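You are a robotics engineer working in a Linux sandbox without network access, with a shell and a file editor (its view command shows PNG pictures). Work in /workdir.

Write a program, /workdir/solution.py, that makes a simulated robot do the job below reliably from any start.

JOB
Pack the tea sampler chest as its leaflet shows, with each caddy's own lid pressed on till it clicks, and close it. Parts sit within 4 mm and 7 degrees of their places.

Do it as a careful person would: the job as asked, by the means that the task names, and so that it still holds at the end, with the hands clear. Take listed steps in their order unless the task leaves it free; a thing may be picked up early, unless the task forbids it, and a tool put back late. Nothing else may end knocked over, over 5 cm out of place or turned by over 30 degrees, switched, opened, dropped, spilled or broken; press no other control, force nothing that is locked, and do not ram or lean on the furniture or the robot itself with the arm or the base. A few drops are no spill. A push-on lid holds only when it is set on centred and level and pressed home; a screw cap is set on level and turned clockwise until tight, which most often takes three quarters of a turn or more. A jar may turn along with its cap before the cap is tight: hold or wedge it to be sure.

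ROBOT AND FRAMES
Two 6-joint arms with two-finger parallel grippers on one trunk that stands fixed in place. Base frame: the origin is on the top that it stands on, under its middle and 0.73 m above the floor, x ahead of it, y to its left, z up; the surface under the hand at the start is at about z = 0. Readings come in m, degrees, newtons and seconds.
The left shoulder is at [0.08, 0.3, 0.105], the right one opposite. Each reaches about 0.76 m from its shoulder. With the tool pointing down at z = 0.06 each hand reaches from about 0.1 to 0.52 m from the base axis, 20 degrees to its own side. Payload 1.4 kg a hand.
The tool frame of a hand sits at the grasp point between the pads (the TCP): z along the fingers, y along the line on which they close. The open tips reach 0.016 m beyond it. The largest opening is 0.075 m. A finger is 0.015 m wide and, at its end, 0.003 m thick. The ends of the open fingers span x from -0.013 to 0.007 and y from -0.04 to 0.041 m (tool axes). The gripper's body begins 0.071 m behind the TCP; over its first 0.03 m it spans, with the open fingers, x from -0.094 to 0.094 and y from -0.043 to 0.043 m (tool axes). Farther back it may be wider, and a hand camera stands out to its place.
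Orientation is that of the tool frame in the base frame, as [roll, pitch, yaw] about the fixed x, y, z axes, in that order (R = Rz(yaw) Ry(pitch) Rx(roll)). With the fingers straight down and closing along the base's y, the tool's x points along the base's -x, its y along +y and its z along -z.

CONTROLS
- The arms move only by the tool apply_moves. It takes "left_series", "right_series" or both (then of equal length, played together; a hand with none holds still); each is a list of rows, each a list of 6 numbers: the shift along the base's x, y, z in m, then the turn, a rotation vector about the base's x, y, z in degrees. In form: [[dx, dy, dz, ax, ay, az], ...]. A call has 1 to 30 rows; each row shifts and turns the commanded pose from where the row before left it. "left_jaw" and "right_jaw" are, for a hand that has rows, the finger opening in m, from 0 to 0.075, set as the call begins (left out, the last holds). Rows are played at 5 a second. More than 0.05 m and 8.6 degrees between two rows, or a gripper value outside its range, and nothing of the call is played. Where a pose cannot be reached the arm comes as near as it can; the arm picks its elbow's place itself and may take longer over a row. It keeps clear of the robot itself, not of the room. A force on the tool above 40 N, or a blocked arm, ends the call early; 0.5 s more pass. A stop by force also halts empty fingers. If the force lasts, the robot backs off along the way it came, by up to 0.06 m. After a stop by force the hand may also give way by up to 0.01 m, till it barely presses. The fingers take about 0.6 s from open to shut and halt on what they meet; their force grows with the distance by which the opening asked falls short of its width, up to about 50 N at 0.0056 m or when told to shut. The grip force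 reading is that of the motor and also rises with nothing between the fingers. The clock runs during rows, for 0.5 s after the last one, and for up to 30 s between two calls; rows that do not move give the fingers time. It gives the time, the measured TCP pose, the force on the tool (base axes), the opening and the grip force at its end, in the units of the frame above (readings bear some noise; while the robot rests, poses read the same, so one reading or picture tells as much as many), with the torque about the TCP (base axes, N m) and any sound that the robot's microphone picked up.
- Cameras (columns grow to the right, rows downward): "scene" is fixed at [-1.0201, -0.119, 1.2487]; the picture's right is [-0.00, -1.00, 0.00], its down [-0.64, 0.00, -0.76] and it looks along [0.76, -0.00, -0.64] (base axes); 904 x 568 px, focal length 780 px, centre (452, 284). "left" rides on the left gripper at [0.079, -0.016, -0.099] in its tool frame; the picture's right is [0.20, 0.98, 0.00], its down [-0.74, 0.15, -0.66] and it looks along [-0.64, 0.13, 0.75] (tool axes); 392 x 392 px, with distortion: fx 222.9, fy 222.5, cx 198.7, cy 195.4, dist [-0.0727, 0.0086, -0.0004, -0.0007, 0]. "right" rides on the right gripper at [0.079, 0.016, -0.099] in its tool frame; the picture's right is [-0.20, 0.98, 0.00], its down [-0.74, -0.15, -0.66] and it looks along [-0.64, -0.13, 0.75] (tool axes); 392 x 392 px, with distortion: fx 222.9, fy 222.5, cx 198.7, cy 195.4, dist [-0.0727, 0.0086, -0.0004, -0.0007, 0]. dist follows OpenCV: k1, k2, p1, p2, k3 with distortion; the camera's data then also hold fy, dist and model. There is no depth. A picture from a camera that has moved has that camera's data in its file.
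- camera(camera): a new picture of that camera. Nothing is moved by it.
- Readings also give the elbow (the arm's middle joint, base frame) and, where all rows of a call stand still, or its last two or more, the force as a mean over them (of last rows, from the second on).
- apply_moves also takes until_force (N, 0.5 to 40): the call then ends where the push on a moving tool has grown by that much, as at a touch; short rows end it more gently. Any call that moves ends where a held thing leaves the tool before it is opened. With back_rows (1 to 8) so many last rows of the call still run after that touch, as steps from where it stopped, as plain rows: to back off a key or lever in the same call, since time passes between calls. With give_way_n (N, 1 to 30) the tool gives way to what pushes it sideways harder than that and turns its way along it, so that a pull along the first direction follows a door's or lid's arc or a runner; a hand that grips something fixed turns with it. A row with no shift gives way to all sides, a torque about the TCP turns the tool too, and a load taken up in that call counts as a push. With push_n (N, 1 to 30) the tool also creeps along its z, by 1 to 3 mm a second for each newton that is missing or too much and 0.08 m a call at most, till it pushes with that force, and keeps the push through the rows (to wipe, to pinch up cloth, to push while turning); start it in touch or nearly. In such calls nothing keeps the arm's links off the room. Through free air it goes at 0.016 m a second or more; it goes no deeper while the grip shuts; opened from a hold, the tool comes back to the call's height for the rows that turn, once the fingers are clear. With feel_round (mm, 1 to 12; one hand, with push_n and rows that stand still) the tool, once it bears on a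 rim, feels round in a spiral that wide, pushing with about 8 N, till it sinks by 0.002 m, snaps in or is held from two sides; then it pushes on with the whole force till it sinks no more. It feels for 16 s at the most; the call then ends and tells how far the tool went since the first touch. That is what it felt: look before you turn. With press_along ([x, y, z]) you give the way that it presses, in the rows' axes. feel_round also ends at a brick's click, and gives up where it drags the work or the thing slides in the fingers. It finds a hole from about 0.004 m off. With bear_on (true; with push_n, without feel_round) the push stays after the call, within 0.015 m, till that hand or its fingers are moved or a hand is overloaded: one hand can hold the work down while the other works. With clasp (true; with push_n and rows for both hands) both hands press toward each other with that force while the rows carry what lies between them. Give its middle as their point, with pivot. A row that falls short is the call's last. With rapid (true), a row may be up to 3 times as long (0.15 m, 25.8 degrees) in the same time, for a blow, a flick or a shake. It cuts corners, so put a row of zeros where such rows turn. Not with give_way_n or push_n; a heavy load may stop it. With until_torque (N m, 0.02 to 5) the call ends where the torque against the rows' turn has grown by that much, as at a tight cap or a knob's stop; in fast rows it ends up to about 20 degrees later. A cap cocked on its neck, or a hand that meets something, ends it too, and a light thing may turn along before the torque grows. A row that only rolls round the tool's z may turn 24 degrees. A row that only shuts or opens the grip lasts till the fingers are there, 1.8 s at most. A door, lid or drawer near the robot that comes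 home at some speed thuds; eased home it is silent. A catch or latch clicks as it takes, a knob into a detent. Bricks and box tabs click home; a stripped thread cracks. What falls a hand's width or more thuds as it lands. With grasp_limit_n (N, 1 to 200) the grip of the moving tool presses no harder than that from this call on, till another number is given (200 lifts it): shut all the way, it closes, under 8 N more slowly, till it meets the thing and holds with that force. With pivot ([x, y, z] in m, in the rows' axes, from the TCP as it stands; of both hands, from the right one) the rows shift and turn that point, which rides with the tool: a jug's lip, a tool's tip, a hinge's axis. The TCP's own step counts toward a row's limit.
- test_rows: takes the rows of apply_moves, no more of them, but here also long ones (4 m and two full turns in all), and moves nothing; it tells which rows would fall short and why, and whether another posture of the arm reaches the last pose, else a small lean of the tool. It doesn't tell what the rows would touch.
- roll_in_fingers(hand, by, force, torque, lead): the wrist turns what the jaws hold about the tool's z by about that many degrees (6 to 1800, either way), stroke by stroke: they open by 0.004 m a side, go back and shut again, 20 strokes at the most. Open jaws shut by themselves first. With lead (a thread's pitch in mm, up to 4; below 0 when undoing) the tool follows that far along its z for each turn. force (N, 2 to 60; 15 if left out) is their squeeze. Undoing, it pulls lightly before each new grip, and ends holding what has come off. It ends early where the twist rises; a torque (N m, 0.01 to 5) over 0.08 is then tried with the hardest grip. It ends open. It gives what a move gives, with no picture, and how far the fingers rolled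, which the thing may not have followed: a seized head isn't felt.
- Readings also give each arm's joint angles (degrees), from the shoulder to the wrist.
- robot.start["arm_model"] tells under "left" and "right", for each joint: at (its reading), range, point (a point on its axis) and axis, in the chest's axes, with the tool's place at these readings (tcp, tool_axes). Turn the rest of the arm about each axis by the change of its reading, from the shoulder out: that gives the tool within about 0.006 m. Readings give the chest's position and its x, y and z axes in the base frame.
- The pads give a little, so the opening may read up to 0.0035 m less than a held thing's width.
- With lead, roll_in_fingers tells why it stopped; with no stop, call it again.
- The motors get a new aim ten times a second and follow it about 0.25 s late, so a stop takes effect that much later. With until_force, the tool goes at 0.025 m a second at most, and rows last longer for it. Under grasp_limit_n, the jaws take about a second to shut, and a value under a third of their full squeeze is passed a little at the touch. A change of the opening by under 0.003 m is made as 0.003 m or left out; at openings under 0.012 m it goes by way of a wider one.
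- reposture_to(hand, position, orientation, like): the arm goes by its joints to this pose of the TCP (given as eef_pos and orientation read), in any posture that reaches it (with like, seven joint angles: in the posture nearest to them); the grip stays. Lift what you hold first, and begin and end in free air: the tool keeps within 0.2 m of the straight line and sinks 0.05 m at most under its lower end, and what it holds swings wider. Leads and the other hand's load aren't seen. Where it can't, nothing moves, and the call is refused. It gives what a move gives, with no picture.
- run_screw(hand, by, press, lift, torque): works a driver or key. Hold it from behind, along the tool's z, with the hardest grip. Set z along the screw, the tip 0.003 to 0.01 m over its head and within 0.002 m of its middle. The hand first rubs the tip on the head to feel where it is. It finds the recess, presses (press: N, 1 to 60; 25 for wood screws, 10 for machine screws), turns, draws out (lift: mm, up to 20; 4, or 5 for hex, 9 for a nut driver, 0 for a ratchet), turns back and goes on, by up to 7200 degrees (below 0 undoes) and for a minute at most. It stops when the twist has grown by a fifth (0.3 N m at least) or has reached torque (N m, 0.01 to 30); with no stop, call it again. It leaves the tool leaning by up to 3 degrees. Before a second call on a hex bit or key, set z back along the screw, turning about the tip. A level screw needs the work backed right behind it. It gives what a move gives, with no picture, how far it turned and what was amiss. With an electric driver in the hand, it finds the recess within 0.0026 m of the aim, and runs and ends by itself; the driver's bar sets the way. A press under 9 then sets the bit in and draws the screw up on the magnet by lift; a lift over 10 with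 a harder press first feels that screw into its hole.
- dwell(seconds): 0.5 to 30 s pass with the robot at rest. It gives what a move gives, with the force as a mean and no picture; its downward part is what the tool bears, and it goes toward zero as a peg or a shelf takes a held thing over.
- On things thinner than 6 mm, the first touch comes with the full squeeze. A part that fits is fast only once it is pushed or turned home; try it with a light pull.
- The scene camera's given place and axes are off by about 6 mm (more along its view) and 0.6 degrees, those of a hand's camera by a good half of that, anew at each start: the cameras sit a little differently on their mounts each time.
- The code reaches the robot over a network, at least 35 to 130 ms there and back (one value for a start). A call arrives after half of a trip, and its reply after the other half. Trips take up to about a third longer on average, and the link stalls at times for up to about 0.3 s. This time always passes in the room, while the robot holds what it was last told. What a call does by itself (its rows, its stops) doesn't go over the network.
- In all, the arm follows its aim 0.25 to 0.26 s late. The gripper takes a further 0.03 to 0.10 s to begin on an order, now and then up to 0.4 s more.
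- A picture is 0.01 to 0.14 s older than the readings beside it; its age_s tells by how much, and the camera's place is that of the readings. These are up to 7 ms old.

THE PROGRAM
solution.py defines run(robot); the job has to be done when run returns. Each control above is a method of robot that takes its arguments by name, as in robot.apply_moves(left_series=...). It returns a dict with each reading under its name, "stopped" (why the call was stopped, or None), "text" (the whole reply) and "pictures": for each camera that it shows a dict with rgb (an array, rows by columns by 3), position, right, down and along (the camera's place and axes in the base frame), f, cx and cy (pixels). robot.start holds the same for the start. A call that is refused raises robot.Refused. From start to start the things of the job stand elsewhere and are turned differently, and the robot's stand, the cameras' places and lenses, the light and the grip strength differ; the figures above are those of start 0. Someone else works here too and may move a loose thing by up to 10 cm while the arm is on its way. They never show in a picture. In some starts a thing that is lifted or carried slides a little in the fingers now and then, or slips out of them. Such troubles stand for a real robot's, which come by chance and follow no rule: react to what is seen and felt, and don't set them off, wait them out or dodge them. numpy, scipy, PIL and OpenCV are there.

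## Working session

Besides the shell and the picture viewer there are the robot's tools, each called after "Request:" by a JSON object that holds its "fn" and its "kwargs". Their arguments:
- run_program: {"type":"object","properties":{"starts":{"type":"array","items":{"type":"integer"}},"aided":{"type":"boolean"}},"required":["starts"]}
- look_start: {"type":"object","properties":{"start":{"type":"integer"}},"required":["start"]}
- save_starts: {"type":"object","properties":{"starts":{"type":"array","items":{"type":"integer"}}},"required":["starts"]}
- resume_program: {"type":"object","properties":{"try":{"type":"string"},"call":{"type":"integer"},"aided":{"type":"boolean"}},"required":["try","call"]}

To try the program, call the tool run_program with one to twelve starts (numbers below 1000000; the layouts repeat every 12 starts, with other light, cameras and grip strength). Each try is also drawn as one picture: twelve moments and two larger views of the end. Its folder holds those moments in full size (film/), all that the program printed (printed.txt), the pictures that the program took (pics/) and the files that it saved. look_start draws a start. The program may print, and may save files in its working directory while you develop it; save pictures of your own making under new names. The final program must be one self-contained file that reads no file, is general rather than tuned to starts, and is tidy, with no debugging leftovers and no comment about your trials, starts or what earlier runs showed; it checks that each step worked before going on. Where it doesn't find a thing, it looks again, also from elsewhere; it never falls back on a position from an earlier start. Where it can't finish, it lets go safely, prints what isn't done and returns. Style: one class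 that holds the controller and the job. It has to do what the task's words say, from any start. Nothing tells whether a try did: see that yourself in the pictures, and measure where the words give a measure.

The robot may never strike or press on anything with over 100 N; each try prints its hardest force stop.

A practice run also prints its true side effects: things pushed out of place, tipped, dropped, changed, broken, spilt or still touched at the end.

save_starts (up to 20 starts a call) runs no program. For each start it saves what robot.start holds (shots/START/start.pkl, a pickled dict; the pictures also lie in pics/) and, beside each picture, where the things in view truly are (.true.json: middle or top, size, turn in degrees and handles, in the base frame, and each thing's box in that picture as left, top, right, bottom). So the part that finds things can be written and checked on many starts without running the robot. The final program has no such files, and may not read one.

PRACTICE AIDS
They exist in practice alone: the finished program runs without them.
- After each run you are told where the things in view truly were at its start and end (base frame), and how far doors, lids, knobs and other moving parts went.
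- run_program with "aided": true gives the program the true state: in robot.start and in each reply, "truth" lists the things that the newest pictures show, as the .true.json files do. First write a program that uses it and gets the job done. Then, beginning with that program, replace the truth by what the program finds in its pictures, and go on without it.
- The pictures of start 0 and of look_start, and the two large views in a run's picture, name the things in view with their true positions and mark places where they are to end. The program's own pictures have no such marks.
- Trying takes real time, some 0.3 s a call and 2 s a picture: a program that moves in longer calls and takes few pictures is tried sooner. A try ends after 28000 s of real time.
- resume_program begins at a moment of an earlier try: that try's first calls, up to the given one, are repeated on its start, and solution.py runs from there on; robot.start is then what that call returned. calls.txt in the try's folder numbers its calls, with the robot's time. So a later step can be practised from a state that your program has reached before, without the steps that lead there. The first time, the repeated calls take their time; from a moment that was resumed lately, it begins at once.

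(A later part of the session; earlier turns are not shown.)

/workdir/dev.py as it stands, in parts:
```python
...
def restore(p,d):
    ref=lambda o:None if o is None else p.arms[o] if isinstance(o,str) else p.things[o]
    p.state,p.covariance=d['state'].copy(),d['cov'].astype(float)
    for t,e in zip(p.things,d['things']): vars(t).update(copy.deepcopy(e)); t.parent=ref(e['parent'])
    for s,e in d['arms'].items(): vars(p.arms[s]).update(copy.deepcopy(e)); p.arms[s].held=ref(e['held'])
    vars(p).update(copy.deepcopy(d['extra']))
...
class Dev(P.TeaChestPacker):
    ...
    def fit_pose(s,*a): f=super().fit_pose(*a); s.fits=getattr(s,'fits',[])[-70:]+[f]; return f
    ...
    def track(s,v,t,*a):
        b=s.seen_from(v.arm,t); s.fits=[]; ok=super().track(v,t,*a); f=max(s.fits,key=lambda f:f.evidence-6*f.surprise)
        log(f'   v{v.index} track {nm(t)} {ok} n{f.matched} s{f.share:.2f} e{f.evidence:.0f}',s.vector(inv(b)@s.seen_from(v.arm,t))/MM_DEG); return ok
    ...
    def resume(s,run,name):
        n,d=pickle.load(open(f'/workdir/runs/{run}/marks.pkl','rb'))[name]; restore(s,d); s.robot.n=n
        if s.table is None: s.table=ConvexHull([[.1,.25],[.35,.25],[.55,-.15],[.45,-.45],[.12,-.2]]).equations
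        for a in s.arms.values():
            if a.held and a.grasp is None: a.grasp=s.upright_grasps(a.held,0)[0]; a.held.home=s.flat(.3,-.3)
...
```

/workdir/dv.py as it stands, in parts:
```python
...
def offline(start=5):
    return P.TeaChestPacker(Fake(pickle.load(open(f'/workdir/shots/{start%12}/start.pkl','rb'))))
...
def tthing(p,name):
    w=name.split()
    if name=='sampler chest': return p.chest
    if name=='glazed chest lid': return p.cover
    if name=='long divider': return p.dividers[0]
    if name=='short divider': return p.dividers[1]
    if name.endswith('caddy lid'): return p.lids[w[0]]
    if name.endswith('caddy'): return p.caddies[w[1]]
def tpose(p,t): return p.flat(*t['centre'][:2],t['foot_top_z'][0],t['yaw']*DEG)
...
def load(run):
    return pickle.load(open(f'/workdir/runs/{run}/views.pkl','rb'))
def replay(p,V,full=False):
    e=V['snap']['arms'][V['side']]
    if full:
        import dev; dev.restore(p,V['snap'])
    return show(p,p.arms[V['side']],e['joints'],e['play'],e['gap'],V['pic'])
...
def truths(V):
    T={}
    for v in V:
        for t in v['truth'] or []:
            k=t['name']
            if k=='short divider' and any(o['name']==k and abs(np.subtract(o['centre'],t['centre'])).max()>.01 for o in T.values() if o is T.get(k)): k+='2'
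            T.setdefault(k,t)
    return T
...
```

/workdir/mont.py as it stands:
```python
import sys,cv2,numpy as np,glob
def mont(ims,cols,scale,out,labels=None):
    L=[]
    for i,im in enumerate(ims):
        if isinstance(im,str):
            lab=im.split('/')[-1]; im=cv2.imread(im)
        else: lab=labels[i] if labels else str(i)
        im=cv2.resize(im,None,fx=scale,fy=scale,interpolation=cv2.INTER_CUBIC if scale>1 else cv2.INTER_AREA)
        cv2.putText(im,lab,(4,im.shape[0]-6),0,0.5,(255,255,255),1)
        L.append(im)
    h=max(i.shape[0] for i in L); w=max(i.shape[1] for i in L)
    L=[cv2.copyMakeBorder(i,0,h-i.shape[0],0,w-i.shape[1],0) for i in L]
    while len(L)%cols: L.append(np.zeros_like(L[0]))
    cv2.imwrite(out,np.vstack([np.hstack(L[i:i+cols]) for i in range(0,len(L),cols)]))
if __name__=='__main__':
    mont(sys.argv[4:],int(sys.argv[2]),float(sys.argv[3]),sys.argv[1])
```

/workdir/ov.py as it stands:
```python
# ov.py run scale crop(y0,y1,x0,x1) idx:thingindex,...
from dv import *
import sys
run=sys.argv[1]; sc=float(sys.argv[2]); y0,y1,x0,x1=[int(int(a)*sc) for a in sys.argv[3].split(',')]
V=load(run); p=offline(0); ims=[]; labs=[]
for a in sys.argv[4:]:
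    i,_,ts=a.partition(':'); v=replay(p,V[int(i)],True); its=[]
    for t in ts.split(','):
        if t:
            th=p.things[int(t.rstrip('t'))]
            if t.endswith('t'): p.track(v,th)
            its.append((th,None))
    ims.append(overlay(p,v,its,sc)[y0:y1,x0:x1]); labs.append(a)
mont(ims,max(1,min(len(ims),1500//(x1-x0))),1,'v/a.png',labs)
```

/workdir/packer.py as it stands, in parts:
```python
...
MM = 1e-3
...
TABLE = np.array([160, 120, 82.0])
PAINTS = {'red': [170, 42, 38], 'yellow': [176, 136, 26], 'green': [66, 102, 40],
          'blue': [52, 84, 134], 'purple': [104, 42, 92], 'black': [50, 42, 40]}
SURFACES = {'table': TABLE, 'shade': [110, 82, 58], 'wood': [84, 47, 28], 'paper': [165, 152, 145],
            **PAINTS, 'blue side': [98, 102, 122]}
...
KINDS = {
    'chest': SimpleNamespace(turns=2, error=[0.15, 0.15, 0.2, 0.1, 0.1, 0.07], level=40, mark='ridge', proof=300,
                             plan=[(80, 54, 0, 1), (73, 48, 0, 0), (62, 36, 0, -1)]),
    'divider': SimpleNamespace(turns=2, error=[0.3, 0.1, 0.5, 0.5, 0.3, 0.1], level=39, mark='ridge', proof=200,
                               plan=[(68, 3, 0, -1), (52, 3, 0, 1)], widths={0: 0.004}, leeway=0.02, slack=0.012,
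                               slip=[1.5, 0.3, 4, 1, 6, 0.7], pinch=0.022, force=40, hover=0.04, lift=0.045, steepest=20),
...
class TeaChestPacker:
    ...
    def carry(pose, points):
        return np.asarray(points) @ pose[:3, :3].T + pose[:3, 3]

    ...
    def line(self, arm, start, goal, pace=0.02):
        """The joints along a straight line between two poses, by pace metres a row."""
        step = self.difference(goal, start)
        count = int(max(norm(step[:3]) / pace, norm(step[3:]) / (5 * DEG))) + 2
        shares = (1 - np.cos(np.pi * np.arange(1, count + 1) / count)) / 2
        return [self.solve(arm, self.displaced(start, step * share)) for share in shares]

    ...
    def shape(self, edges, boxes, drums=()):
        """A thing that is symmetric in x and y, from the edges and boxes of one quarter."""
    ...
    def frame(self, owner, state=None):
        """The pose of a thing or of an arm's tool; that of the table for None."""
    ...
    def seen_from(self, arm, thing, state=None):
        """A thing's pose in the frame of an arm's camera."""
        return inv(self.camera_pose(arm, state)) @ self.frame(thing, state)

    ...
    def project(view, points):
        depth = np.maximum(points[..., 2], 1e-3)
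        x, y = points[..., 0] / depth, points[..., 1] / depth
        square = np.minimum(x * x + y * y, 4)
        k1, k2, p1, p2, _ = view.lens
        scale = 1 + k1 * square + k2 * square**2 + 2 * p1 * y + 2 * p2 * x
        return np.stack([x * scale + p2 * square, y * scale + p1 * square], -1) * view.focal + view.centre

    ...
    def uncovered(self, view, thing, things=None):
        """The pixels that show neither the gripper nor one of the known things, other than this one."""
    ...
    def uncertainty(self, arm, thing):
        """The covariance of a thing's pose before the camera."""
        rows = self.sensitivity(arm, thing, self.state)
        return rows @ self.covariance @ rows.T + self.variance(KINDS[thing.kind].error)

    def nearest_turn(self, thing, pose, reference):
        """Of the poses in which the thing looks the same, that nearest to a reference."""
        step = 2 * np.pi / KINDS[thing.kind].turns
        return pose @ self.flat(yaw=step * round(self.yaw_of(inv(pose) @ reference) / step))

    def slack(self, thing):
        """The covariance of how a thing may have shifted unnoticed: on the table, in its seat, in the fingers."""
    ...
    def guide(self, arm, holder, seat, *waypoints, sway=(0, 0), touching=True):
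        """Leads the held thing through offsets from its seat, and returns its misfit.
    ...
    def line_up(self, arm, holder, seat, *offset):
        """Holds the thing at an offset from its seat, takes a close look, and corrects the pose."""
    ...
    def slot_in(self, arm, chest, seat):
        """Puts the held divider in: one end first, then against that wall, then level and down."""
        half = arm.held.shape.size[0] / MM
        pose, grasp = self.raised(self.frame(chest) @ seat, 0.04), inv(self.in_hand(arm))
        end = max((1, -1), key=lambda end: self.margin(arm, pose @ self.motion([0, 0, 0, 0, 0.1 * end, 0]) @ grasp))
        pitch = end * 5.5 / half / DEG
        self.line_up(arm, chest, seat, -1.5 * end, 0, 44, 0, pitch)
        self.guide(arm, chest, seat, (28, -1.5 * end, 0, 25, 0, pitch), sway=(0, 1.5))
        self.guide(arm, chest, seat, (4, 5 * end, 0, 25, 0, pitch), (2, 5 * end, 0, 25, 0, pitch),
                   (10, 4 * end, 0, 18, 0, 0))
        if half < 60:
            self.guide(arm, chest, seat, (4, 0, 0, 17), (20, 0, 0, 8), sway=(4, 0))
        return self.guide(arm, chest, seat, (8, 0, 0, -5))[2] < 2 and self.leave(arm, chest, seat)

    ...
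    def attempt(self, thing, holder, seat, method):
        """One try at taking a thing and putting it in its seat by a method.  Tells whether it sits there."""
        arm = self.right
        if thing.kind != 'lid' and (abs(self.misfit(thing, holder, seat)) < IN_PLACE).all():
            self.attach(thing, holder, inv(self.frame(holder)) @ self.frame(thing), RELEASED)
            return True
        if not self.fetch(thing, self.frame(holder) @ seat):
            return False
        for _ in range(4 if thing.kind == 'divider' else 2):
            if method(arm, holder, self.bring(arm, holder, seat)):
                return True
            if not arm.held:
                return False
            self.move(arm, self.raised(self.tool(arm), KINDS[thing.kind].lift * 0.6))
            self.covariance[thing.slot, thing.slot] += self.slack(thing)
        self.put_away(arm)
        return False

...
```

```bash
cd /workdir; awk '/== done 12/{f=1} f' runs/028_start60/dev.txt | cut -c1-170 | head -40; echo; grep "== \|locate\|relay\|!!" runs/028_start53/dev.txt | cut -c1-70 | tr '\n' '|'
```

```text
== done 12 call 331 t 630 real 1314 {'camera': 124, 'apply_moves': 1023}
  take right blue lid w40 o60 score 33 lean 0
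   v92 track blue lid False n32 s0.33 e-110 [-0.  0.  0. -0.  0.  0.]
   v92 search blue lid False 
  locate blue lid
   v93 track blue lid False n29 s0.24 e-100 [ 0.  0. -0.  0.  0.  0.]
   v93 search blue lid False 
   v94 track blue lid False n15 s0.30 e-57 [ 0. -0.  0.  0. -0.  0.]
   v94 search blue lid False 
   v95 track blue lid False n23 s0.28 e-100 [ 0.  0. -0. -0. -0.  0.]
   v95 search blue lid False 
   v93 rummage blue lid False 2s [ 335.6 -182.5    6.8] tilt 0
   TRUE [ 495. -269.    7.] tilt 0
   v96 track blue lid True n47 s0.88 e189 [-0.   0.1 -0.2 -0.  -0.   0. ]
   v97 track blue lid False n0 s1.00 e0 [ 0.  0. -0. -0.  0.  0.]
   v98 track blue lid False n0 s1.00 e0 [ 0.  0.  0. -0. -0. -0.]
   v96 rummage blue lid True 9s [ 336.1 -183.5    6.8] tilt 0
   TRUE [ 495. -269.    7.] tilt 0
  take right blue lid w40 o60 score 33 lean 0
   v99 track blue lid False n36 s0.40 e-86 [-0. -0.  0.  0. -0. -0.]
  locate blue lid
   v100 rummage blue lid False 2s [ 336.1 -183.5    6.8] tilt 0
   TRUE [ 495. -269.    7.] tilt 0
   v103 track blue lid True n49 s0.96 e205 [ 0.   0.1 -0.1 -0.  -0.   0. ]
   v104 track blue lid False n0 s1.00 e0 [-0. -0.  0. -0.  0.  0.]
   v105 track blue lid False n0 s1.00 e0 [ 0.  0. -0. -0. -0. -0.]
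   v103 rummage blue lid True 8s [ 335.5 -183.3    6.8] tilt 0
   TRUE [ 495. -269.    7.] tilt 0
  take right blue lid w40 o60 score 33 lean 0
   v106 track blue lid False n31 s0.32 e-122 [ 0.  0.  0. -0. -0. -0.]
  locate blue lid
   v107 rummage blue lid False 2s [ 335.5 -183.3    6.8] tilt 0
   TRUE [ 495. -269.    7.] tilt 0
   v110 track blue lid True n46 s0.94 e188 [ 0.   0.  -0.1 -0.  -0.   0. ]
   v111 track blue lid False n0 s1.00 e0 [-0.  0.  0.  0. -0. -0.]
   v112 track blue lid False n0 s1.00 e0 [ 0.  0.  0. -0. -0. -0.]
   v110 rummage blue lid True 8s [ 335.9 -182.8    6.8] tilt 0
   TRUE [ 495. -269.    7.] tilt 0
  take right blue lid w40 o60 score 33 lean 0
   v113 track blue lid False n32 s0.33 e-127 [0. 0. 0. 0. 0. 0.]

  locate chest|== surveyed call 48 t 98 real 300 {'camera': 37, 'apply_moves': 113}|== took long divider call 55 t 118 real 330 {'camera': 40, 'apply_move|== took long divider+ call 108 t 225 real 585 {'camera': 56, 'apply_mo|== took long divider++ call 158 t 330 real 837 {'camera': 71, 'apply_m|== took long divider+++ call 208 t 433 real 1091 {'camera': 84, 'apply|== took long divider++++ call 260 t 540 real 1351 {'camera': 97, 'appl|== took long divider+++++ call 314 t 649 real 1595 {'camera': 111, 'ap|== done 1 call 327 t 678 real 1651 {'camera': 115, 'apply_moves': 1374|  locate short divider|== took short divider call 339 t 701 real 1683 {'camera': 118, 'apply_|== done 2 call 351 t 730 real 1746 {'camera': 122, 'apply_moves': 1459|== took short divider+ call 357 t 742 real 1763 {'camera': 123, 'apply|== done 3 call 369 t 771 real 1831 {'camera': 127, 'apply_moves': 1539|== took yellow caddy call 376 t 784 real 1852 {'camera': 129, 'apply_m|== done 4 call 387 t 805 real 1899 {'camera': 132, 'apply_moves': 1600|== took black caddy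 call 394 t 816 real 1916 {'camera': 135, 'apply_mo|== done 5 call 405 t 835 real 1957 {'camera': 138, 'apply_moves': 1651|== took purple caddy call 412 t 846 real 1975 {'camera': 140, 'apply_m|== done 6 call 423 t 865 real 2014 {'camera': 143, 'apply_moves': 1702|== took red caddy call 430 t 877 real 2033 {'camera': 146, 'apply_move|== done 7 call 441 t 898 real 2076 {'camera': 149, 'apply_moves': 1757|== took blue caddy call 448 t 911 real 2095 {'camera': 152, 'apply_mov|== done 8 call 459 t 932 real 2140 {'camera': 156, 'apply_moves': 1813|  relay green caddy|== took green caddy call 467 t 949 real 2170 {'camera': 158, 'apply_mo|== took green caddy+ call 482 t 975 real 2217 {'camera': 162, 'apply_m|== took green caddy++ call 513 t 1028 real 2337 {'camera': 172, 'apply|== done 9 call 524 t 1048 real 2389 {'camera': 176, 'apply_moves': 203|== took red lid call 531 t 1059 real 2409 {'camera': 178, 'apply_moves|  !! #538 t1073.3 None {'heard': 'snap'}|== done 10 call 542 t 1078 real 2453 {'camera': 181, 'apply_moves': 20|== took yellow lid call 553 t 1097 real 2483 {'camera': 183, 'apply_mo|  !! #561 t1115.1 None {'heard': 'snap'}|== done 11 call 565 t 1120 real 2534 {'camera': 185, 'apply_moves': 21|== took green lid call 572 t 1130 real 2551 {'camera': 187, 'apply_mov|  !! #579 t1143.3 None {'heard': 'snap'}|== done 12 call 583 t 1148 real 2599 {'camera': 189, 'apply_moves': 22|== took blue lid call 592 t 1163 real 2624 {'camera': 192, 'apply_move|  !! #601 t1181.0 None {'heard': 'snap'}|== done 13 call 605 t 1186 real 2682 {'camera': 194, 'apply_moves': 23|== took purple lid call 615 t 1200 real 2706 {'camera': 196, 'apply_mo|  !! #622 t1213.7 None {'heard': 'snap'}|== done 14 call 626 t 1219 real 2753 {'camera': 199, 'apply_moves': 23|== took black lid call 633 t 1231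 real 2774 {'camera': 202, 'apply_mov|  !! #643 t1251.5 None {'heard': 'snap'}|== done 15 call 647 t 1257 real 2843 {'camera': 206, 'apply_moves': 24|== took chest lid call 656 t 1268 real 2862 {'camera': 208, 'apply_mov|== done 16 call 679 t 1314 real 2973 {'camera': 215, 'apply_moves': 25|
```

```bash
cd /workdir && head -75 runs/028_start53/dev.txt | cut -c1-150
```

```text
   v0 track jaws True n106 s0.89 e552 [-4.5  2.1  3.3  0.1  0.1 -0. ]
   #2 jaw 30 -> 29.5 0.0
   v1 track jaws True n74 s0.91 e392 [ 0.1  0.  -0.2  0.   0.1  0.1]
   #4 jaw 70 -> 69.5 0.0
   v2 track jaws True n109 s0.99 e623 [-1.2 -3.6  3.  -0.1 -0.   0. ]
   #7 jaw 30 -> 30.5 0.2
   v3 track jaws True n76 s0.98 e431 [ 0.1 -0.  -0.1 -0.1  0.  -0.1]
   #9 jaw 70 -> 70.5 0.0
  locate chest
   v4 search chest True [ 321.5 -242.    -0. ]
   v5 track chest True n356 s0.87 e1111 [-1.8  2.5  0.   0.2 -0.1  0. ]
   v6 track chest True n306 s0.66 e814 [ 0.6 -0.1  0.4  0.2  0.2 -0. ]
   v7 track chest True n440 s0.81 e1320 [-0.4  0.  -0.3  0.1  0.1  0. ]
   v8 track chest True n390 s0.81 e1501 [ 0.3 -0.5 -0.  -0.3  0.1 -0.1]
   v9 track chest True n398 s0.85 e1622 [-0.3  0.5  0.2  0.   0.  -0. ]
   v10 search long divider True [ 163.8 -116.9    5. ]
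   v10 search short divider True [ 105.4 -148.     5. ]
   v10 search short divider True [ 134.7 -132.4    5. ]
   v10 search red caddy True [268.   19.1   0. ]
   v10 search yellow caddy True [244.3 -85.4  -0.1]
   v10 search green caddy False 
   v10 search blue caddy True [152.4  76.1   0. ]
   v10 search purple caddy True [ 346.1 -106.9   -0. ]
   v10 search black caddy True [208.1 -28.7   0. ]
   v10 search red lid True [ 387.3 -522.    -0. ]
   v10 search yellow lid True [ 522.9 -484.4   -0. ]
   v10 search green lid True [ 328.1 -429.7    0.1]
   v10 search blue lid True [ 466.1 -410.7   -0. ]
   v10 search purple lid True [ 425.7 -456.2    0. ]
   v10 search black lid True [ 415.1 -360.4   -0. ]
   v10 search chest lid True [ 557.3 -341.     0.1]
   v18 track blue caddy True n116 s0.60 e223 [ 9.2  1.5  1.   0.9 -1.  -1.4]
   v18 track red caddy True n135 s0.79 e318 [-0.3 -0.4 -3.1  1.1  0.6 -0.7]
   v18 track black caddy False n6 s0.30 e-39 [ 0.  0.  0. -0. -0.  0.]
   v19 track red caddy True n116 s0.69 e180 [ 0.3 -0.5 -0.4  0.2  0.1  0.4]
   v19 track blue caddy True n118 s0.64 e151 [-0.7 -0.8 -0.2  0.1  0.   0.1]
   v19 track black caddy True n125 s0.63 e118 [ 0.3 -0.6  0.2  0.1  0.   0.1]
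   v20 track blue caddy True n97 s0.74 e236 [ 0.   0.1  0.2  0.1 -0.   0.2]
   v20 track red caddy True n143 s0.67 e201 [-0.1 -0.5  0.  -0.   0.2 -0. ]
   v20 track black caddy True n113 s0.66 e339 [ 0.2 -0.8 -0.5  0.1 -0.1  0.1]
   v21 track purple caddy True n128 s0.74 e215 [-0.2  0.4  1.1 -0.1  0.   0.2]
   v21 track red caddy True n136 s0.77 e327 [ 1.7 -1.3 -0.7 -0.   0.1 -0.1]
   v21 track yellow caddy True n41 s0.70 e44 [-0.1 -0.6  0.2 -0.   0.  -0.2]
   v22 track blue caddy False n78 s0.42 e-43 [-0. -0.  0.  0.  0. -0.]
   v22 track black caddy False n67 s0.48 e28 [ 0. -0.  0. -0.  0. -0.]
   v22 track red caddy True n132 s0.64 e171 [-0.  -0.5  0.2 -0.1 -0.  -0.1]
   v18 search green caddy True [245.1 136.8  -0. ]
== surveyed call 48 t 98 real 300 {'camera': 37, 'apply_moves': 113}
  take right long divider w4 o24 score 39 lean 0
   v23 track long divider True n116 s0.85 e575 [-0.8 -0.3 -0.5 -0.   0.2 -0.1]
   #54 jaw 0 -> 3.0 51.3
== took long divider call 55 t 118 real 330 {'camera': 40, 'apply_moves': 140}
   v24 track long divider True n78 s0.92 e578 [-0.2  0.1  0.4 -0.2  0.6  0.1]
   v24 track chest True n402 s0.88 e1891 [ 0.4 -0.4  0.1 -0.2 -0.1 -0.1]
   #59 to [-1.5  0.  44.   0.   4. ] -> [-0.5 -0.4 45.1  0.   3.7  0.1] F [ 1.  -0.9  0.3]
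   v25 track long divider True n79 s0.84 e568 [ 2.1 -0.2  2.3  0.  -0.8 -0.2]
   v25 track chest True n406 s0.86 e1898 [-0.2  0.   0.5 -0.  -0.   0. ]
   #61 to [-1.5  0.  44.   0.   4. ] -> [-0.8 -0.9 44.  -0.1  4.1 -0.1] F [ 0.6  0.3 -0.7]
   #62 to [-1.5  0.  25.   0.   4. ] -> [-2.4 -1.1 23.8  0.4  4.2 -0.2] F [-0.2 -0.7  1. ]
   #63 to [ 4.  0. 18.  0.  0.] -> [ 2.5 -1.4 22.1 -0.1  1.  -0.2] F [-2.   0.9  2.8]
   #64 to [ 0.  0. -5.] -> [ 2.5 -1.4 15.1 -0.8  0.6 -0.1] F [-2.4  0.1 14.2]
   v26 track long divider True n81 s0.94 e562 [-4.3  0.2 -2.5 -0.2  6.5  0.2]
   v26 track chest True n394 s0.89 e1951 [-5.4 -1.4 -0.2 -0.1  0.1 -0. ]
   v27 track long divider True n80 s0.94 e555 [ 0.2  0.1 -0.4 -0.  -0.4 -0.1]
   v27 track chest True n397 s0.85 e1853 [-0.6 -0.3  0.1 -0.   0.1 -0. ]
   #70 to [-1.5  0.  44.   0.   4. ] -> [-1.6  0.  43.9 -0.2  4.  -0.1] F [ 2.1  0.6 -0.4]
   v28 track long divider True n81 s0.94 e572 [ 2.1  0.4 -2.   0.2 -3.8 -0.7]
   v28 track chest True n403 s0.93 e1952 [ 0.4  0.8  0.2  0.1 -0.1 -0. ]
   #72 to [-1.5  0.  44.   0.   4. ] -> [-1.   0.8 44.5  0.1  4.2 -0.1] F [2.  0.3 0.5]
   #73 to [-1.5  0.  25.   0.   4. ] -> [-1.3 -1.1 24.9 -0.1  4.  -0.1] F [-1.4 -0.6 -0.6]
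   #74 to [ 4.  0. 18.  0.  0.] -> [ 2.6 -0.7 23.  -0.4  1.   0.4] F [-2.7  1.6  4.8]
   #75 to [ 0.  0. -5.] -> [ 2.9 -0.8 14.2 -1.1  0.3  0.5] F [-2.1  0.  13.8]
   v29 track long divider True n77 s0.85 e504 [ 1.7  0.8 -6.2  0.3 -2.5 -1.4]
   v29 track chest True n406 s0.94 e1963 [-1.6 -1.1  0.  -0.1  0.1  0.3]
   #79 to [-1.5  0.  44.   0.   4. ] -> [-1.7  0.6 44.  -0.1  4.  -0.2] F [ 0.8 -1.   0.5]
```

```bash
cd /workdir && grep -n "search" runs/028_start60/dev.txt | head -20 | cut -c1-100; python - <<'E'
import pickle,cv2,numpy as np
from mont import mont
V=pickle.load(open('runs/028_start60/views.pkl','rb'))
idx=[i for i,v in enumerate(V[:30]) if 'survey' in v['by']]
print([(i,v['by'][-3:]) for i,v in enumerate(V[:22])])
idx=[10,11,13,14,92,96]
mont([V[i]['pic']['rgb'][:300,:,::-1].copy() for i in idx],3,1,'v/a.png',[str(i) for i in idx])
E
```

```text
10:   v4 search chest True [376.6 -59.7  -0. ]
16:   v10 search long divider True [ 171.7 -123.7    5. ]
17:   v10 search short divider True [ 152.7 -151.4    5. ]
18:   v10 search short divider True [ 134.6 -179.     5. ]
19:   v10 search red caddy False 
20:   v10 search yellow caddy True [195.9 -30.3   0. ]
21:   v10 search green caddy False 
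22:   v10 search blue caddy True [115.6  54.8   0. ]
23:   v10 search purple caddy True [357.  113.1   0. ]
24:   v10 search black caddy False 
25:   v10 search red lid True [ 352.9 -341.8   -0. ]
26:   v10 search yellow lid True [ 493.4 -356.1   -0.1]
27:   v10 search green lid True [ 394.7 -241.5    0. ]
28:   v10 search blue lid True [ 335.8 -183.7   -0. ]
29:   v10 search purple lid True [ 428.  -304.4   -0. ]
30:   v10 search black lid True [ 504.3 -266.1   -0. ]
31:   v10 search chest lid True [ 560.8 -178.3    0. ]
47:   v18 search red caddy True [269.8 164.2  -0.1]
48:   v18 search green caddy True [295.4 276.4  -0. ]
49:   v18 search black caddy True [202.1 104.   -0. ]
[(0, ['survey', 'survey', 'calibrate_camera']), (1, ['survey', 'survey', 'calibrate_camera']), (2, ['survey', 'survey', 'calibrate_camera']), (3, ['survey', 'survey', 'calibrate_camera']), (4, ['locate', 'look_from', 'look_from']), (5, ['study_chest', 'look_from', 'look_from']), (6, ['study_chest', 'look_from', 'look_from']), (7, ['study_chest', 'look_from', 'look_from']), (8, ['study_chest', 'look_from', 'look_from']), (9, ['study_chest', 'look_from', 'look_from']), (10, ['survey', 'look_from', 'look_from']), (11, ['survey', 'look_from', 'look_from']), (12, ['survey', 'look_from', 'look_from']), (13, ['survey', 'look_from', 'look_from']), (14, ['survey', 'look_from', 'look_from']), (15, ['survey', 'look_from', 'look_from']), (16, ['survey', 'look_from', 'look_from']), (17, ['survey', 'look_from', 'look_from']), (18, ['study_caddies', 'look_from', 'look_from']), (19, ['study_caddies', 'look_from', 'look_from']), (20, ['study_caddies', 'look_from', 'look_from']), (21, ['study_caddies', 'look_from', 'look_from'])]
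```

View /workdir/v/a.png

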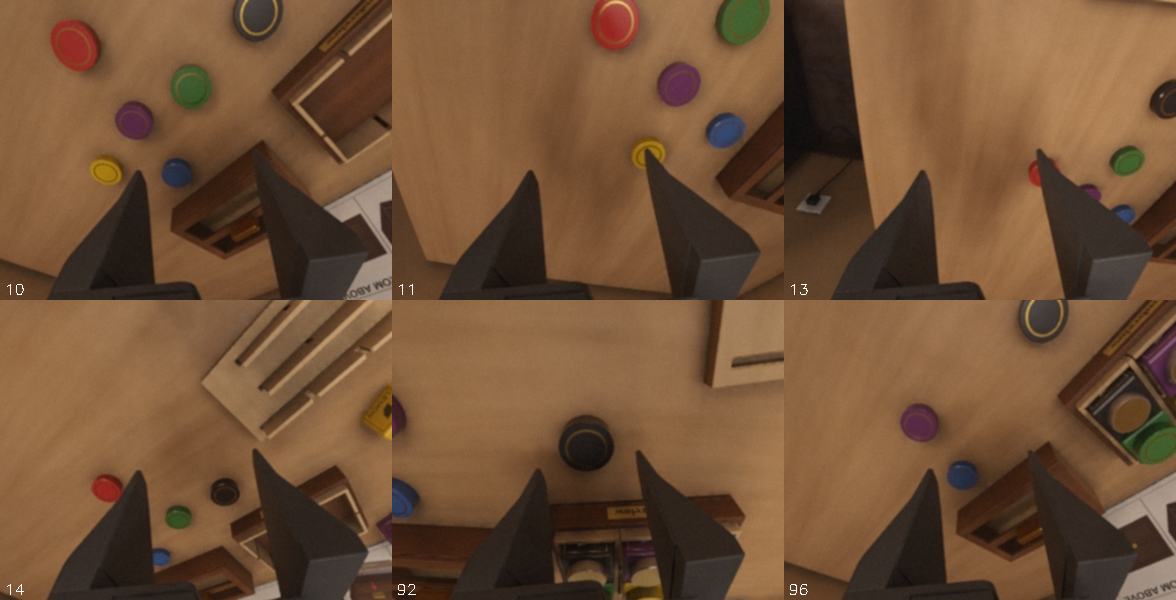

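```bash
cd /workdir && cat > t55.py <<'E'
from dv import *
import dev,glob
def silhouette(p,v,t,pose):
    mask=np.zeros(v.rgb.shape[:2],np.uint8)
    cv2.fillConvexPoly(mask,cv2.convexHull(p.project(v,p.carry(pose,t.shape.hulls[0])).astype(np.int32)),1)
    return mask
out=[]
for run in sorted(glob.glob('runs/02[0128]*')):
    V=load(run[5:]); M=pickle.load(open(run+'/marks.pkl','rb')); p=offline(0); T=truths(V[:24])
    ns=M['surveyed'][0]
    for i,w in enumerate(V[:-1]):
        if i<10 or not (w['n']<=ns or w['by'][-1]=='take'): continue
        v=replay(p,w,True)
        if w['n']<=ns:
            s=M['surveyed'][1]; p.state=s['state'].copy()
            for t,e in zip(p.things,s['things']): t.base=e['base']; t.parent=None
        for t in p.things[4:16]:
            if t.base is None or t.parent is not None: continue
            pose=p.seen_from(v.arm,t)
            if pose[2,3]<.06 or norm(pose[:3,3])>.45: continue
            c=[x for x in (w['truth'] or []) if x['name'].split()[-1]==t.kind and norm(np.array(x['centre'][:2])-p.frame(t)[:2,3])<.03]
            if len(c)!=1: continue
            col=c[0]['name'].replace('small ','').split()[0]
            f=p.fit_pose(v,t,pose,p.uncertainty(v.arm,t)+p.slack(t),(5,3,2))
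            m=cv2.erode(silhouette(p,v,t,f.pose),np.ones((3,3))); a=m.sum(); m&=p.uncovered(v,t,[])
            if m.sum()<150 or m.sum()<.6*a: continue
            out.append(dict(run=run[5:],i=i,kind=t.kind,col=col,rgb=np.median(v.rgb[m>0],0),cast=v.cast,e=f.evidence,s=f.share,px=v.rgb[m>0][::max(1,int(m.sum())//100)]))
pickle.dump(out,open('paints.pkl','wb')); print(len(out))
E
time python t55.py
```

```text
2447
real	1m7.005s
user	1m5.553s
sys	0m1.429s
```

```bash
cd /workdir && sed -n 75,130p runs/028_start53/dev.txt | grep -v "track" | cut -c1-130; grep -n "== done 1 " -B22 runs/028_start53/dev.txt | cut -c1-130
```

```text
   #79 to [-1.5  0.  44.   0.   4. ] -> [-1.7  0.6 44.  -0.1  4.  -0.2] F [ 0.8 -1.   0.5]
   #81 to [-1.5  0.  44.   0.   4. ] -> [-1.1  0.2 43.   0.1  4.   0.1] F [-0.3  0.1  0.7]
   #82 to [-1.5  0.  25.   0.   4. ] -> [-1.8 -1.6 24.1 -0.   4.1  0.1] F [-1.4 -0.8 -0.9]
   #83 to [ 4.  0. 18.  0.  0.] -> [ 1.8 -1.1 18.1 -0.2  0.7 -0.1] F [-1.3 -0.4 -0.8]
   #84 to [ 0.  0. -5.] -> [ 0.6 -0.8 10.9 -0.6  0.1 -0. ] F [-0.3 -0.8 14.7]
   #88 to [-1.5  0.  44.   0.   4. ] -> [-1.1  1.  44.4 -0.1  3.9  0.1] F [ 1.2 -0.2  0.5]
   #90 to [-1.5  0.  44.   0.   4. ] -> [-1.5  0.1 44.  -0.2  3.8 -0.1] F [ 0.1 -0.3 -1.5]
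   #91 to [-1.5  0.  25.   0.   4. ] -> [-2.4 -0.6 24.3  0.2  4.3 -0.1] F [-2.6 -1.1 -1.6]
   #92 to [ 4.  0. 18.  0.  0.] -> [ 2.4 -0.8 17.   0.2  0.6 -0.1] F [-0.7 -0.1  0. ]
   #93 to [ 0.  0. -5.] -> [ 2.2 -0.9  6.  -0.6 -0.6  0. ] F [-1.3  0.3  9.5]
  put_away long divider
   #98 to [ 0.  0. -4.] -> [-0.7 -0.4  3.2  0.3  0.2 -0.5] F [-1.9  1.8  8.2]
   #100 jaw 16 -> 16.0 0.0
  take right long divider w4 o24 score 39 lean 0
   #107 jaw 0 -> 3.0 51.5
== took long divider+ call 108 t 225 real 585 {'camera': 56, 'apply_moves': 376}
   #112 to [-1.5  0.  44.   0.   4. ] -> [-1.7 -0.7 44.7  0.   3.9 -0.1] F [ 0.8  0.3 -0.2]
   #114 to [-1.5  0.  25.   0.   4. ] -> [-1.8  0.3 23.   0.2  4.1 -0.1] F [-1.  -0.3 -0.4]
   #115 to [ 4.  0. 18.  0.  0.] -> [ 3.2 -0.  18.1  0.4  0.5  0.1] F [-1.9  0.1  0.9]
   #116 to [ 0.  0. -5.] -> [ 3.3  0.  10.  -0.3  0.1  0.2] F [-2.6  0.9 12.7]
   #120 to [-1.5  0.  44.   0.   4. ] -> [-1.5  0.5 44.2  0.2  3.9 -0.3] F [ 0.9  0.4 -1.1]
   #122 to [-1.5  0.  44.   0.   4. ] -> [-1.6 -0.7 44.5 -0.2  4.1 -0.1] F [ 0.3 -0.3  0. ]
   #123 to [-1.5  0.  25.   0.   4. ] -> [-2.3 -0.3 24.8  0.2  4.3 -0.2] F [-3.2 -1.1 -0.4]
   #124 to [ 4.  0. 18.  0.  0.] -> [ 3.4 -1.2 18.3  0.1  0.4  0.3] F [-2.4 -0.5 -0.8]
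   #125 to [ 0.  0. -5.] -> [ 3.1 -1.1 12.1 -0.4 -0.   0.4] F [-1.6  0.  14.3]
   #129 to [-1.5  0.  44.   0.   4. ] -> [-2.4  0.4 43.6  0.3  4.2  0.3] F [-1.3  0.1 -0.6]
   #131 to [-1.5  0.  44.   0.   4. ] -> [-1.8  0.9 43.3  0.5  4.2  0.1] F [0.4 0.9 0. ]
   #132 to [-1.5  0.  25.   0.   4. ] -> [-3.1 -1.  24.3 -0.1  4.2 -0.1] F [ 0.4 -0.4 -0.4]
   #133 to [ 4.  0. 18.  0.  0.] -> [ 2.8  0.4 19.9  0.1  0.1 -0.2] F [-1.9  0.5  0. ]
   #134 to [ 0.  0. -5.] -> [ 1.4  0.1  9.9 -0.2 -0.1 -0.4] F [-0.7  0.5 12.7]
   #138 to [-1.5  0.  44.   0.   4. ] -> [-1.4 -0.7 44.2 -0.3  3.9 -0.2] F [ 2.2 -0.2  0.5]
272-   #299 to [ 0.  0. -5.] -> [ 3.1 -1.1 14.  -0.8  0.   0.4] F [-1.5  0.7 16.3]
273-  put_away long divider
274-   v77 track long divider True n64 s0.60 e214 [-3.2 -0.  -0.9 -0.1  7.  -0.1]
275-   #304 to [ 0. -0. -4.] -> [-0.6 -0.6  2.9  0.3 -0.2 -0.2] F [-2.1  1.9  7. ]
276-   #306 jaw 16 -> 16.0 0.0
277-   v78 track long divider True n82 s1.00 e454 [-2.2 -0.9 -0.1  0.3  0.1  0.6]
278-  take right long divider w4 o24 score 39 lean 1
279-   v79 track long divider True n106 s0.79 e515 [-1.1 -0.1  0.3 -0.1  0.3  0. ]
280-   #313 jaw 0 -> 3.0 50.9
281-== took long divider+++++ call 314 t 649 real 1595 {'camera': 111, 'apply_moves': 1323}
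282-   v80 track long divider True n83 s1.00 e634 [-0.2  0.2  2.6  0.1  0.8 -0.1]
283-   v80 track chest True n388 s0.83 e1815 [-0.2 -0.5 -0.4  0.  -0.   0.3]
284-   #318 to [-1.5  0.  44.   0.   4. ] -> [-1.   0.5 44.1  0.1  3.9 -0.4] F [ 1.1 -0.5  0.4]
285-   v81 track long divider True n84 s0.98 e664 [ 2.4 -0.2  3.4  0.2 -1.  -0.3]
286-   v81 track chest True n386 s0.78 e1748 [-0.3  0.1  0.3  0.   0.   0.1]
287-   #320 to [-1.5  0.  44.   0.   4. ] -> [-0.9  0.8 45.2 -0.2  4.  -0.2] F [ 0.  -0.3 -0.2]
288-   #321 to [-1.5  0.  25.   0.   4. ] -> [-2.8 -0.4 24.   0.6  4.1  0.1] F [-2.4 -1.2  0. ]
289-   #322 to [ 4.  0. 18.  0.  0.] -> [ 2.7 -0.3 16.8  0.4  0.1  0.3] F [-1.3  0.6  0. ]
290-   #323 to [ 0.  0. -5.] -> [ 2.6 -0.   2.   0.1 -0.8  0.3] F [ 0.  -0.4  4.8]
291-   #325 jaw 16 -> 16.0 0.1
292-   v82 track chest True n459 s0.81 e2301 [-0.1  0.4  0.3  0.5  0.1  1. ]
293-   v82 track long divider True n83 s1.00 e481 [ 0.   0.4 -0.2 -0.   0.1  0. ]
294:== done 1 call 327 t 678 real 1651 {'camera': 115, 'apply_moves': 1374}
```

```bash
cd /workdir && cat > t56.py <<'E'
from dv import *
import dev,glob,sys
for run in sorted(sum((glob.glob('runs/'+a) for a in sys.argv[1:]),[])):
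    V=load(run[5:]); p=offline(0); out=[]
    for i,w in enumerate(V[:-1]):
        if w['by'][-2:]!=['slot_in','line_up']: continue
        dev.restore(p,V[i+1]['snap']); a=p.right; e=w['snap']['arms']['right']; t=a.held
        v=replay(p,w,True); t=p.right.held; p.track(v,t); p.track(v,p.chest)
        c=[x for x in w['truth'] if x['name']=='sampler chest']; d=[x for x in w['truth'] if x['name']==t.name and x['centre'][2]>.05]
        if not c or not d: continue
        C=p.nearest_turn(p.chest,tpose(p,c[0]),p.frame(p.chest))
        tr=p.carry(inv(C),d[0]['centre']); es=p.carry(inv(p.frame(p.chest))@p.frame(t),[0,0,.017])
        err=(inv(p.frame(t))@p.frame(p.chest))[:3,:3]@(es-tr)/MM
        out.append('%s%s'%(t.name[0],err.round(1)))
    print(run[5:],' '.join(out[:12]))
E
python t56.py '028*'; python ov.py 028_start53 1.5 0,290,0,392 25:0,1t 26:0,1t
```

```text
028_start50 l[-0.6 -0.3 -1. ] s[-0.3  0.5 -2. ] s[-0.2 -0.6 -1.7]
028_start51 l[-0.3  0.6 -1.8] s[-0.5  0.5 -1.3] s[-0.4 -0.3 -1. ]
028_start52 l[-2.2 -0.4 -0.3] s[ 0.3 -0.6 -1.1] s[-1.   0.3 -1.9]
028_start53 l[ 2.2 -0.5  1.8] l[ 1.6  0.7 -3.3] l[ 3.6  1.8 -4.4] l[ 2.3  1.3 -9.7] l[ 2.2  0.7 -0.1] l[ 3.   0.2 -2.8] l[ 2.9  0.6 -2.3] l[ 2.3  1.3 -8.5] l[ 0.8 -0.1 -3.7] l[ 2.   1.2 -2.4] l[ 2.9  1.1 -6.7] l[ 0.9  0.9 -8.9]
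028_start54 l[ 0.3  0.5 -2.7] l[ 0.9  1.  -7.1] l[ 4.3  0.5 -3.9] l[ 0.8  0.9 -6.6] l[ 0.   0.3 -3.2] s[ 0.4  1.1 -1.2] s[-0.9  0.2 -1.7]
028_start55 l[ 0.1  0.6 -1.7] s[-1.1  0.6 -1.7] s[-0.4  1.4 -2. ]
028_start56 l[ 0.3 -0.1 -0.9] s[-0.8 -0.1 -2.4] s[-0.6 -0.2 -2.2]
028_start60 l[-0.2 -0.3  1.9] l[2.7 0.6 0.5] l[ 1.4  0.7 -0.7] s[-0.5  0.3 -1. ] s[-0.3  0.9 -1. ]
```

View /workdir/v/a.png

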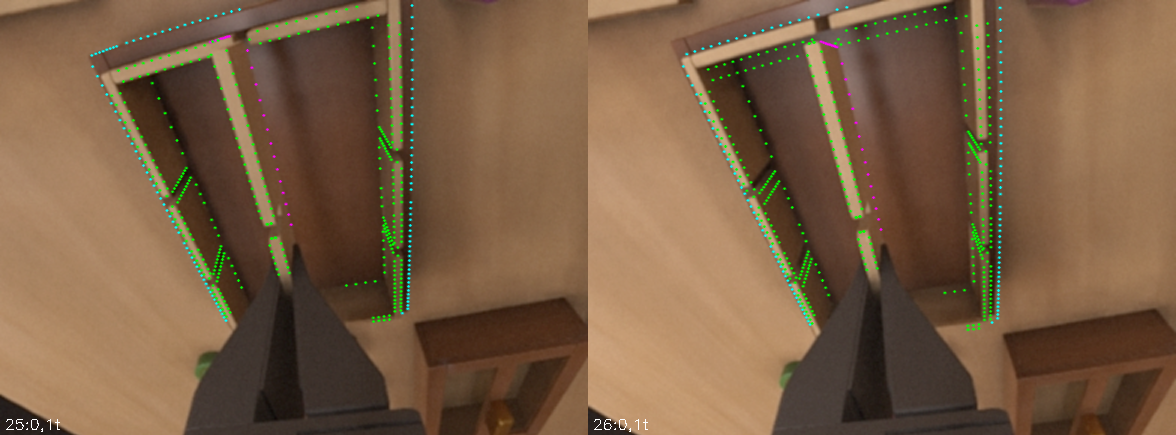

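```bash
cd /workdir && python - <<'E'
s=open('packer.py').read()
def rep(a,b,n=1):
    global s
    assert s.count(a)==n,(a,s.count(a)); s=s.replace(a,b)
rep('''        self.line_up(arm, chest, seat, -1.5 * end, 0, 44, 0, pitch)
        self.guide(arm, chest, seat, (28, -1.5 * end, 0, 25, 0, pitch), sway=(0, 1.5))
        self.guide(arm, chest, seat, (4, 5 * end, 0, 25, 0, pitch), (2, 5 * end, 0, 25, 0, pitch),
                   (10, 4 * end, 0, 18, 0, 0))
''','''        self.line_up(arm, chest, seat, -2 * end, 0, 44, 0, pitch)
        self.guide(arm, chest, seat, (26, -2 * end, 0, 24, 0, pitch), (6, 2 * end, 0, 24, 0, pitch), sway=(0, 1.5))
        self.guide(arm, chest, seat, (3, 4 * end, 0, 24, 0, pitch), (14, 9 * end, 0, 18 if half < 60 else 11, 0, 0))
''')
rep('one end first, then against that wall, then level and down.','one end first, and pressing that end to the wall while the other comes down.')
rep("range(4 if thing.kind == 'divider' else 2)","range(3 if thing.kind == 'divider' else 2)")
open('packer.py','w').write(s)
E
cat > t57.py <<'E'
from dv import *
D=pickle.load(open('paints.pkl','rb')); p=offline(0)
def corr(d):
    # undo the cast: tone = log - .65 mean
    c=d['cast']; l=c+.65/.35*c.mean(); return (d['rgb']+10)/np.exp(l)-10
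im=np.full((600,1200,3),255,np.uint8)
cols=dict(red=(0,0,255),yellow=(0,200,220),green=(0,160,0),blue=(255,0,0),purple=(200,0,200),black=(0,0,0))
W=np.array([165,152,145.])
for k,kind in enumerate(('lid','caddy')):
  for c in cols:
    X=np.array([corr(d) for d in D if d['col']==c and d['kind']==kind and d['e']>20])
    print(kind,c,len(X),np.percentile(X,[2,50,98],axis=0).round().astype(int).tolist())
    Y=X/W*150
    for y in Y: cv2.circle(im,(int(600*k+250+2*(y[0]-y[1])),int(300+2*(y[2]-y[1]))),2,cols[c],-1)
  cv2.line(im,(600*k+250,0),(600*k+250,600),(180,)*3); cv2.line(im,(0,300),(1200,300),(180,)*3)
cv2.imwrite('v/a.png',im[:520])
E
python t57.py
```

```text
lid red 129 [[108, 29, 24], [146, 43, 34], [178, 62, 53]]
lid yellow 123 [[112, 76, 17], [164, 123, 23], [200, 155, 35]]
lid green 140 [[46, 60, 29], [70, 95, 47], [120, 138, 98]]
lid blue 183 [[40, 47, 63], [58, 73, 107], [99, 129, 165]]
lid purple 201 [[65, 31, 41], [97, 46, 73], [142, 104, 116]]
lid black 36 [[35, 29, 26], [52, 39, 33], [92, 83, 70]]
caddy red 314 [[92, 36, 25], [130, 57, 41], [161, 79, 56]]
caddy yellow 255 [[111, 74, 20], [145, 105, 32], [183, 140, 63]]
caddy green 211 [[57, 59, 29], [79, 86, 45], [130, 132, 88]]
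caddy blue 186 [[55, 52, 50], [77, 78, 87], [152, 155, 170]]
caddy purple 213 [[73, 39, 41], [98, 57, 64], [127, 86, 80]]
caddy black 220 [[53, 39, 27], [71, 53, 38], [140, 117, 87]]
```

View /workdir/v/a.png

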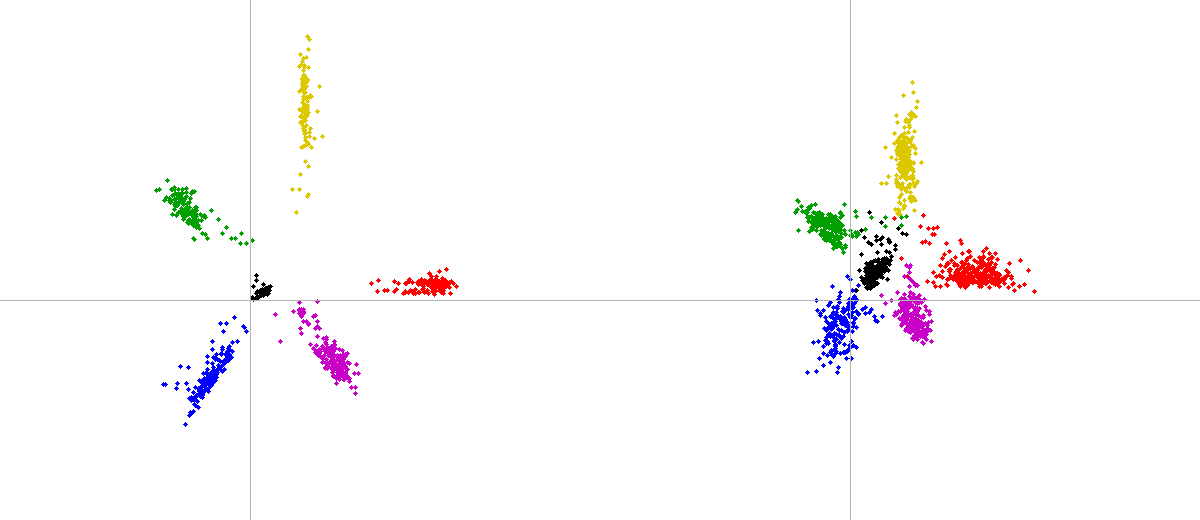

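```bash
cd /workdir && cat > t58.py <<'E'
from dv import *
from collections import Counter
D=pickle.load(open('paints.pkl','rb')); p=offline(0)
W=np.array(SURFACES['paper'],float)
def chroma(rgb):
    y=rgb/W; return y[...,[0,2]]-y[...,[1]]
names=list(PAINTS)+['table']
for sat in (.5,.6,.7):
 for wb in (.3,.5,.7):
  P=chroma(np.array([*PAINTS.values(),TABLE],float))*np.array([sat]*5+[1,.8])[:,None]
  bad=Counter(); n=0
  for d in D:
    if d['e']<KINDS[d['kind']].proof*.8: continue
    c=d['cast']; px=(d['px']+10)/np.exp(c+c.mean()*.65/.35)-10
    k=norm(chroma(px)[:,None]-P,axis=2).argmin(1); v=np.bincount(k,minlength=7)[:6]*np.array([1]*5+[wb]); n+=1
    if names[v.argmax()]!=d['col']: bad[d['kind'][0]+':'+d['col']+'>'+names[v.argmax()]]+=1
  print(sat,wb,n,dict(bad))
E
python t58.py
```

```text
0.5 0.3 2083 {'c:black>yellow': 21, 'c:blue>black': 2, 'c:purple>yellow': 2, 'c:red>yellow': 1, 'l:purple>black': 1, 'c:green>yellow': 1, 'c:black>green': 1}
0.5 0.5 2083 {'c:black>yellow': 13, 'c:blue>black': 14, 'c:purple>yellow': 2, 'c:red>yellow': 1, 'l:purple>black': 2, 'c:green>yellow': 1, 'c:black>green': 1}
0.5 0.7 2083 {'c:black>yellow': 7, 'c:blue>black': 34, 'c:purple>black': 3, 'c:purple>yellow': 2, 'c:red>yellow': 1, 'l:purple>black': 2, 'c:green>yellow': 1}
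0.6 0.3 2083 {'c:black>yellow': 10, 'c:purple>black': 1, 'c:blue>black': 7, 'c:purple>yellow': 1, 'l:purple>black': 1, 'c:black>green': 1}
0.6 0.5 2083 {'c:blue>black': 28, 'c:purple>black': 3, 'c:black>yellow': 3, 'c:purple>yellow': 1, 'l:purple>black': 2}
0.6 0.7 2083 {'c:blue>black': 51, 'l:purple>black': 3, 'c:purple>black': 7, 'l:blue>black': 1, 'c:purple>yellow': 1, 'c:black>yellow': 2}
0.7 0.3 2083 {'c:purple>black': 4, 'c:blue>black': 14, 'l:purple>black': 4, 'c:purple>yellow': 1, 'c:black>yellow': 2}
0.7 0.5 2083 {'c:blue>black': 43, 'l:purple>black': 5, 'c:purple>black': 13, 'l:blue>black': 1, 'c:red>black': 2, 'c:green>black': 1, 'c:purple>yellow': 1, 'c:black>yellow': 2}
0.7 0.7 2083 {'l:purple>black': 6, 'c:blue>black': 77, 'c:purple>black': 28, 'l:blue>black': 1, 'c:red>black': 2, 'c:green>black': 1}
```

```bash
cd /workdir && sed -i 's/^for sat in .*/for sat in (.55,.6):/; s/^ for wb in .*/ for wb,tb in ((.3,1),(.3,1.2),(.22,1.2),(.22,1.4)):/; s/\[1,.8\]/[1,tb]/; s/print(sat,wb,/print(sat,wb,tb,/' t58.py && python t58.py
```

```text
0.55 0.3 1 2083 {'c:black>yellow': 7, 'c:blue>black': 6, 'c:purple>yellow': 1, 'l:purple>black': 1, 'c:black>green': 1}
0.55 0.3 1.2 2083 {'c:black>yellow': 7, 'c:blue>black': 7, 'c:purple>yellow': 1, 'l:purple>black': 1}
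0.55 0.22 1.2 2083 {'c:black>yellow': 12, 'c:blue>black': 3, 'c:purple>yellow': 1, 'l:purple>black': 1, 'c:black>green': 1}
0.55 0.22 1.4 2083 {'c:black>yellow': 14, 'c:blue>yellow': 1, 'c:blue>black': 2, 'c:purple>yellow': 1, 'l:purple>black': 1, 'c:black>green': 1}
0.6 0.3 1 2083 {'c:purple>black': 1, 'c:blue>black': 9, 'c:purple>yellow': 1, 'c:black>yellow': 5, 'l:purple>black': 1, 'c:black>green': 1}
0.6 0.3 1.2 2083 {'c:purple>black': 1, 'c:blue>black': 13, 'c:purple>yellow': 1, 'c:black>yellow': 4, 'l:purple>black': 1, 'c:black>green': 1}
0.6 0.22 1.2 2083 {'c:blue>black': 3, 'c:purple>yellow': 1, 'c:black>yellow': 6, 'l:purple>black': 1, 'c:black>green': 1}
0.6 0.22 1.4 2083 {'c:black>yellow': 11, 'c:blue>black': 3, 'c:purple>yellow': 1, 'l:purple>black': 1, 'c:black>green': 1}
```

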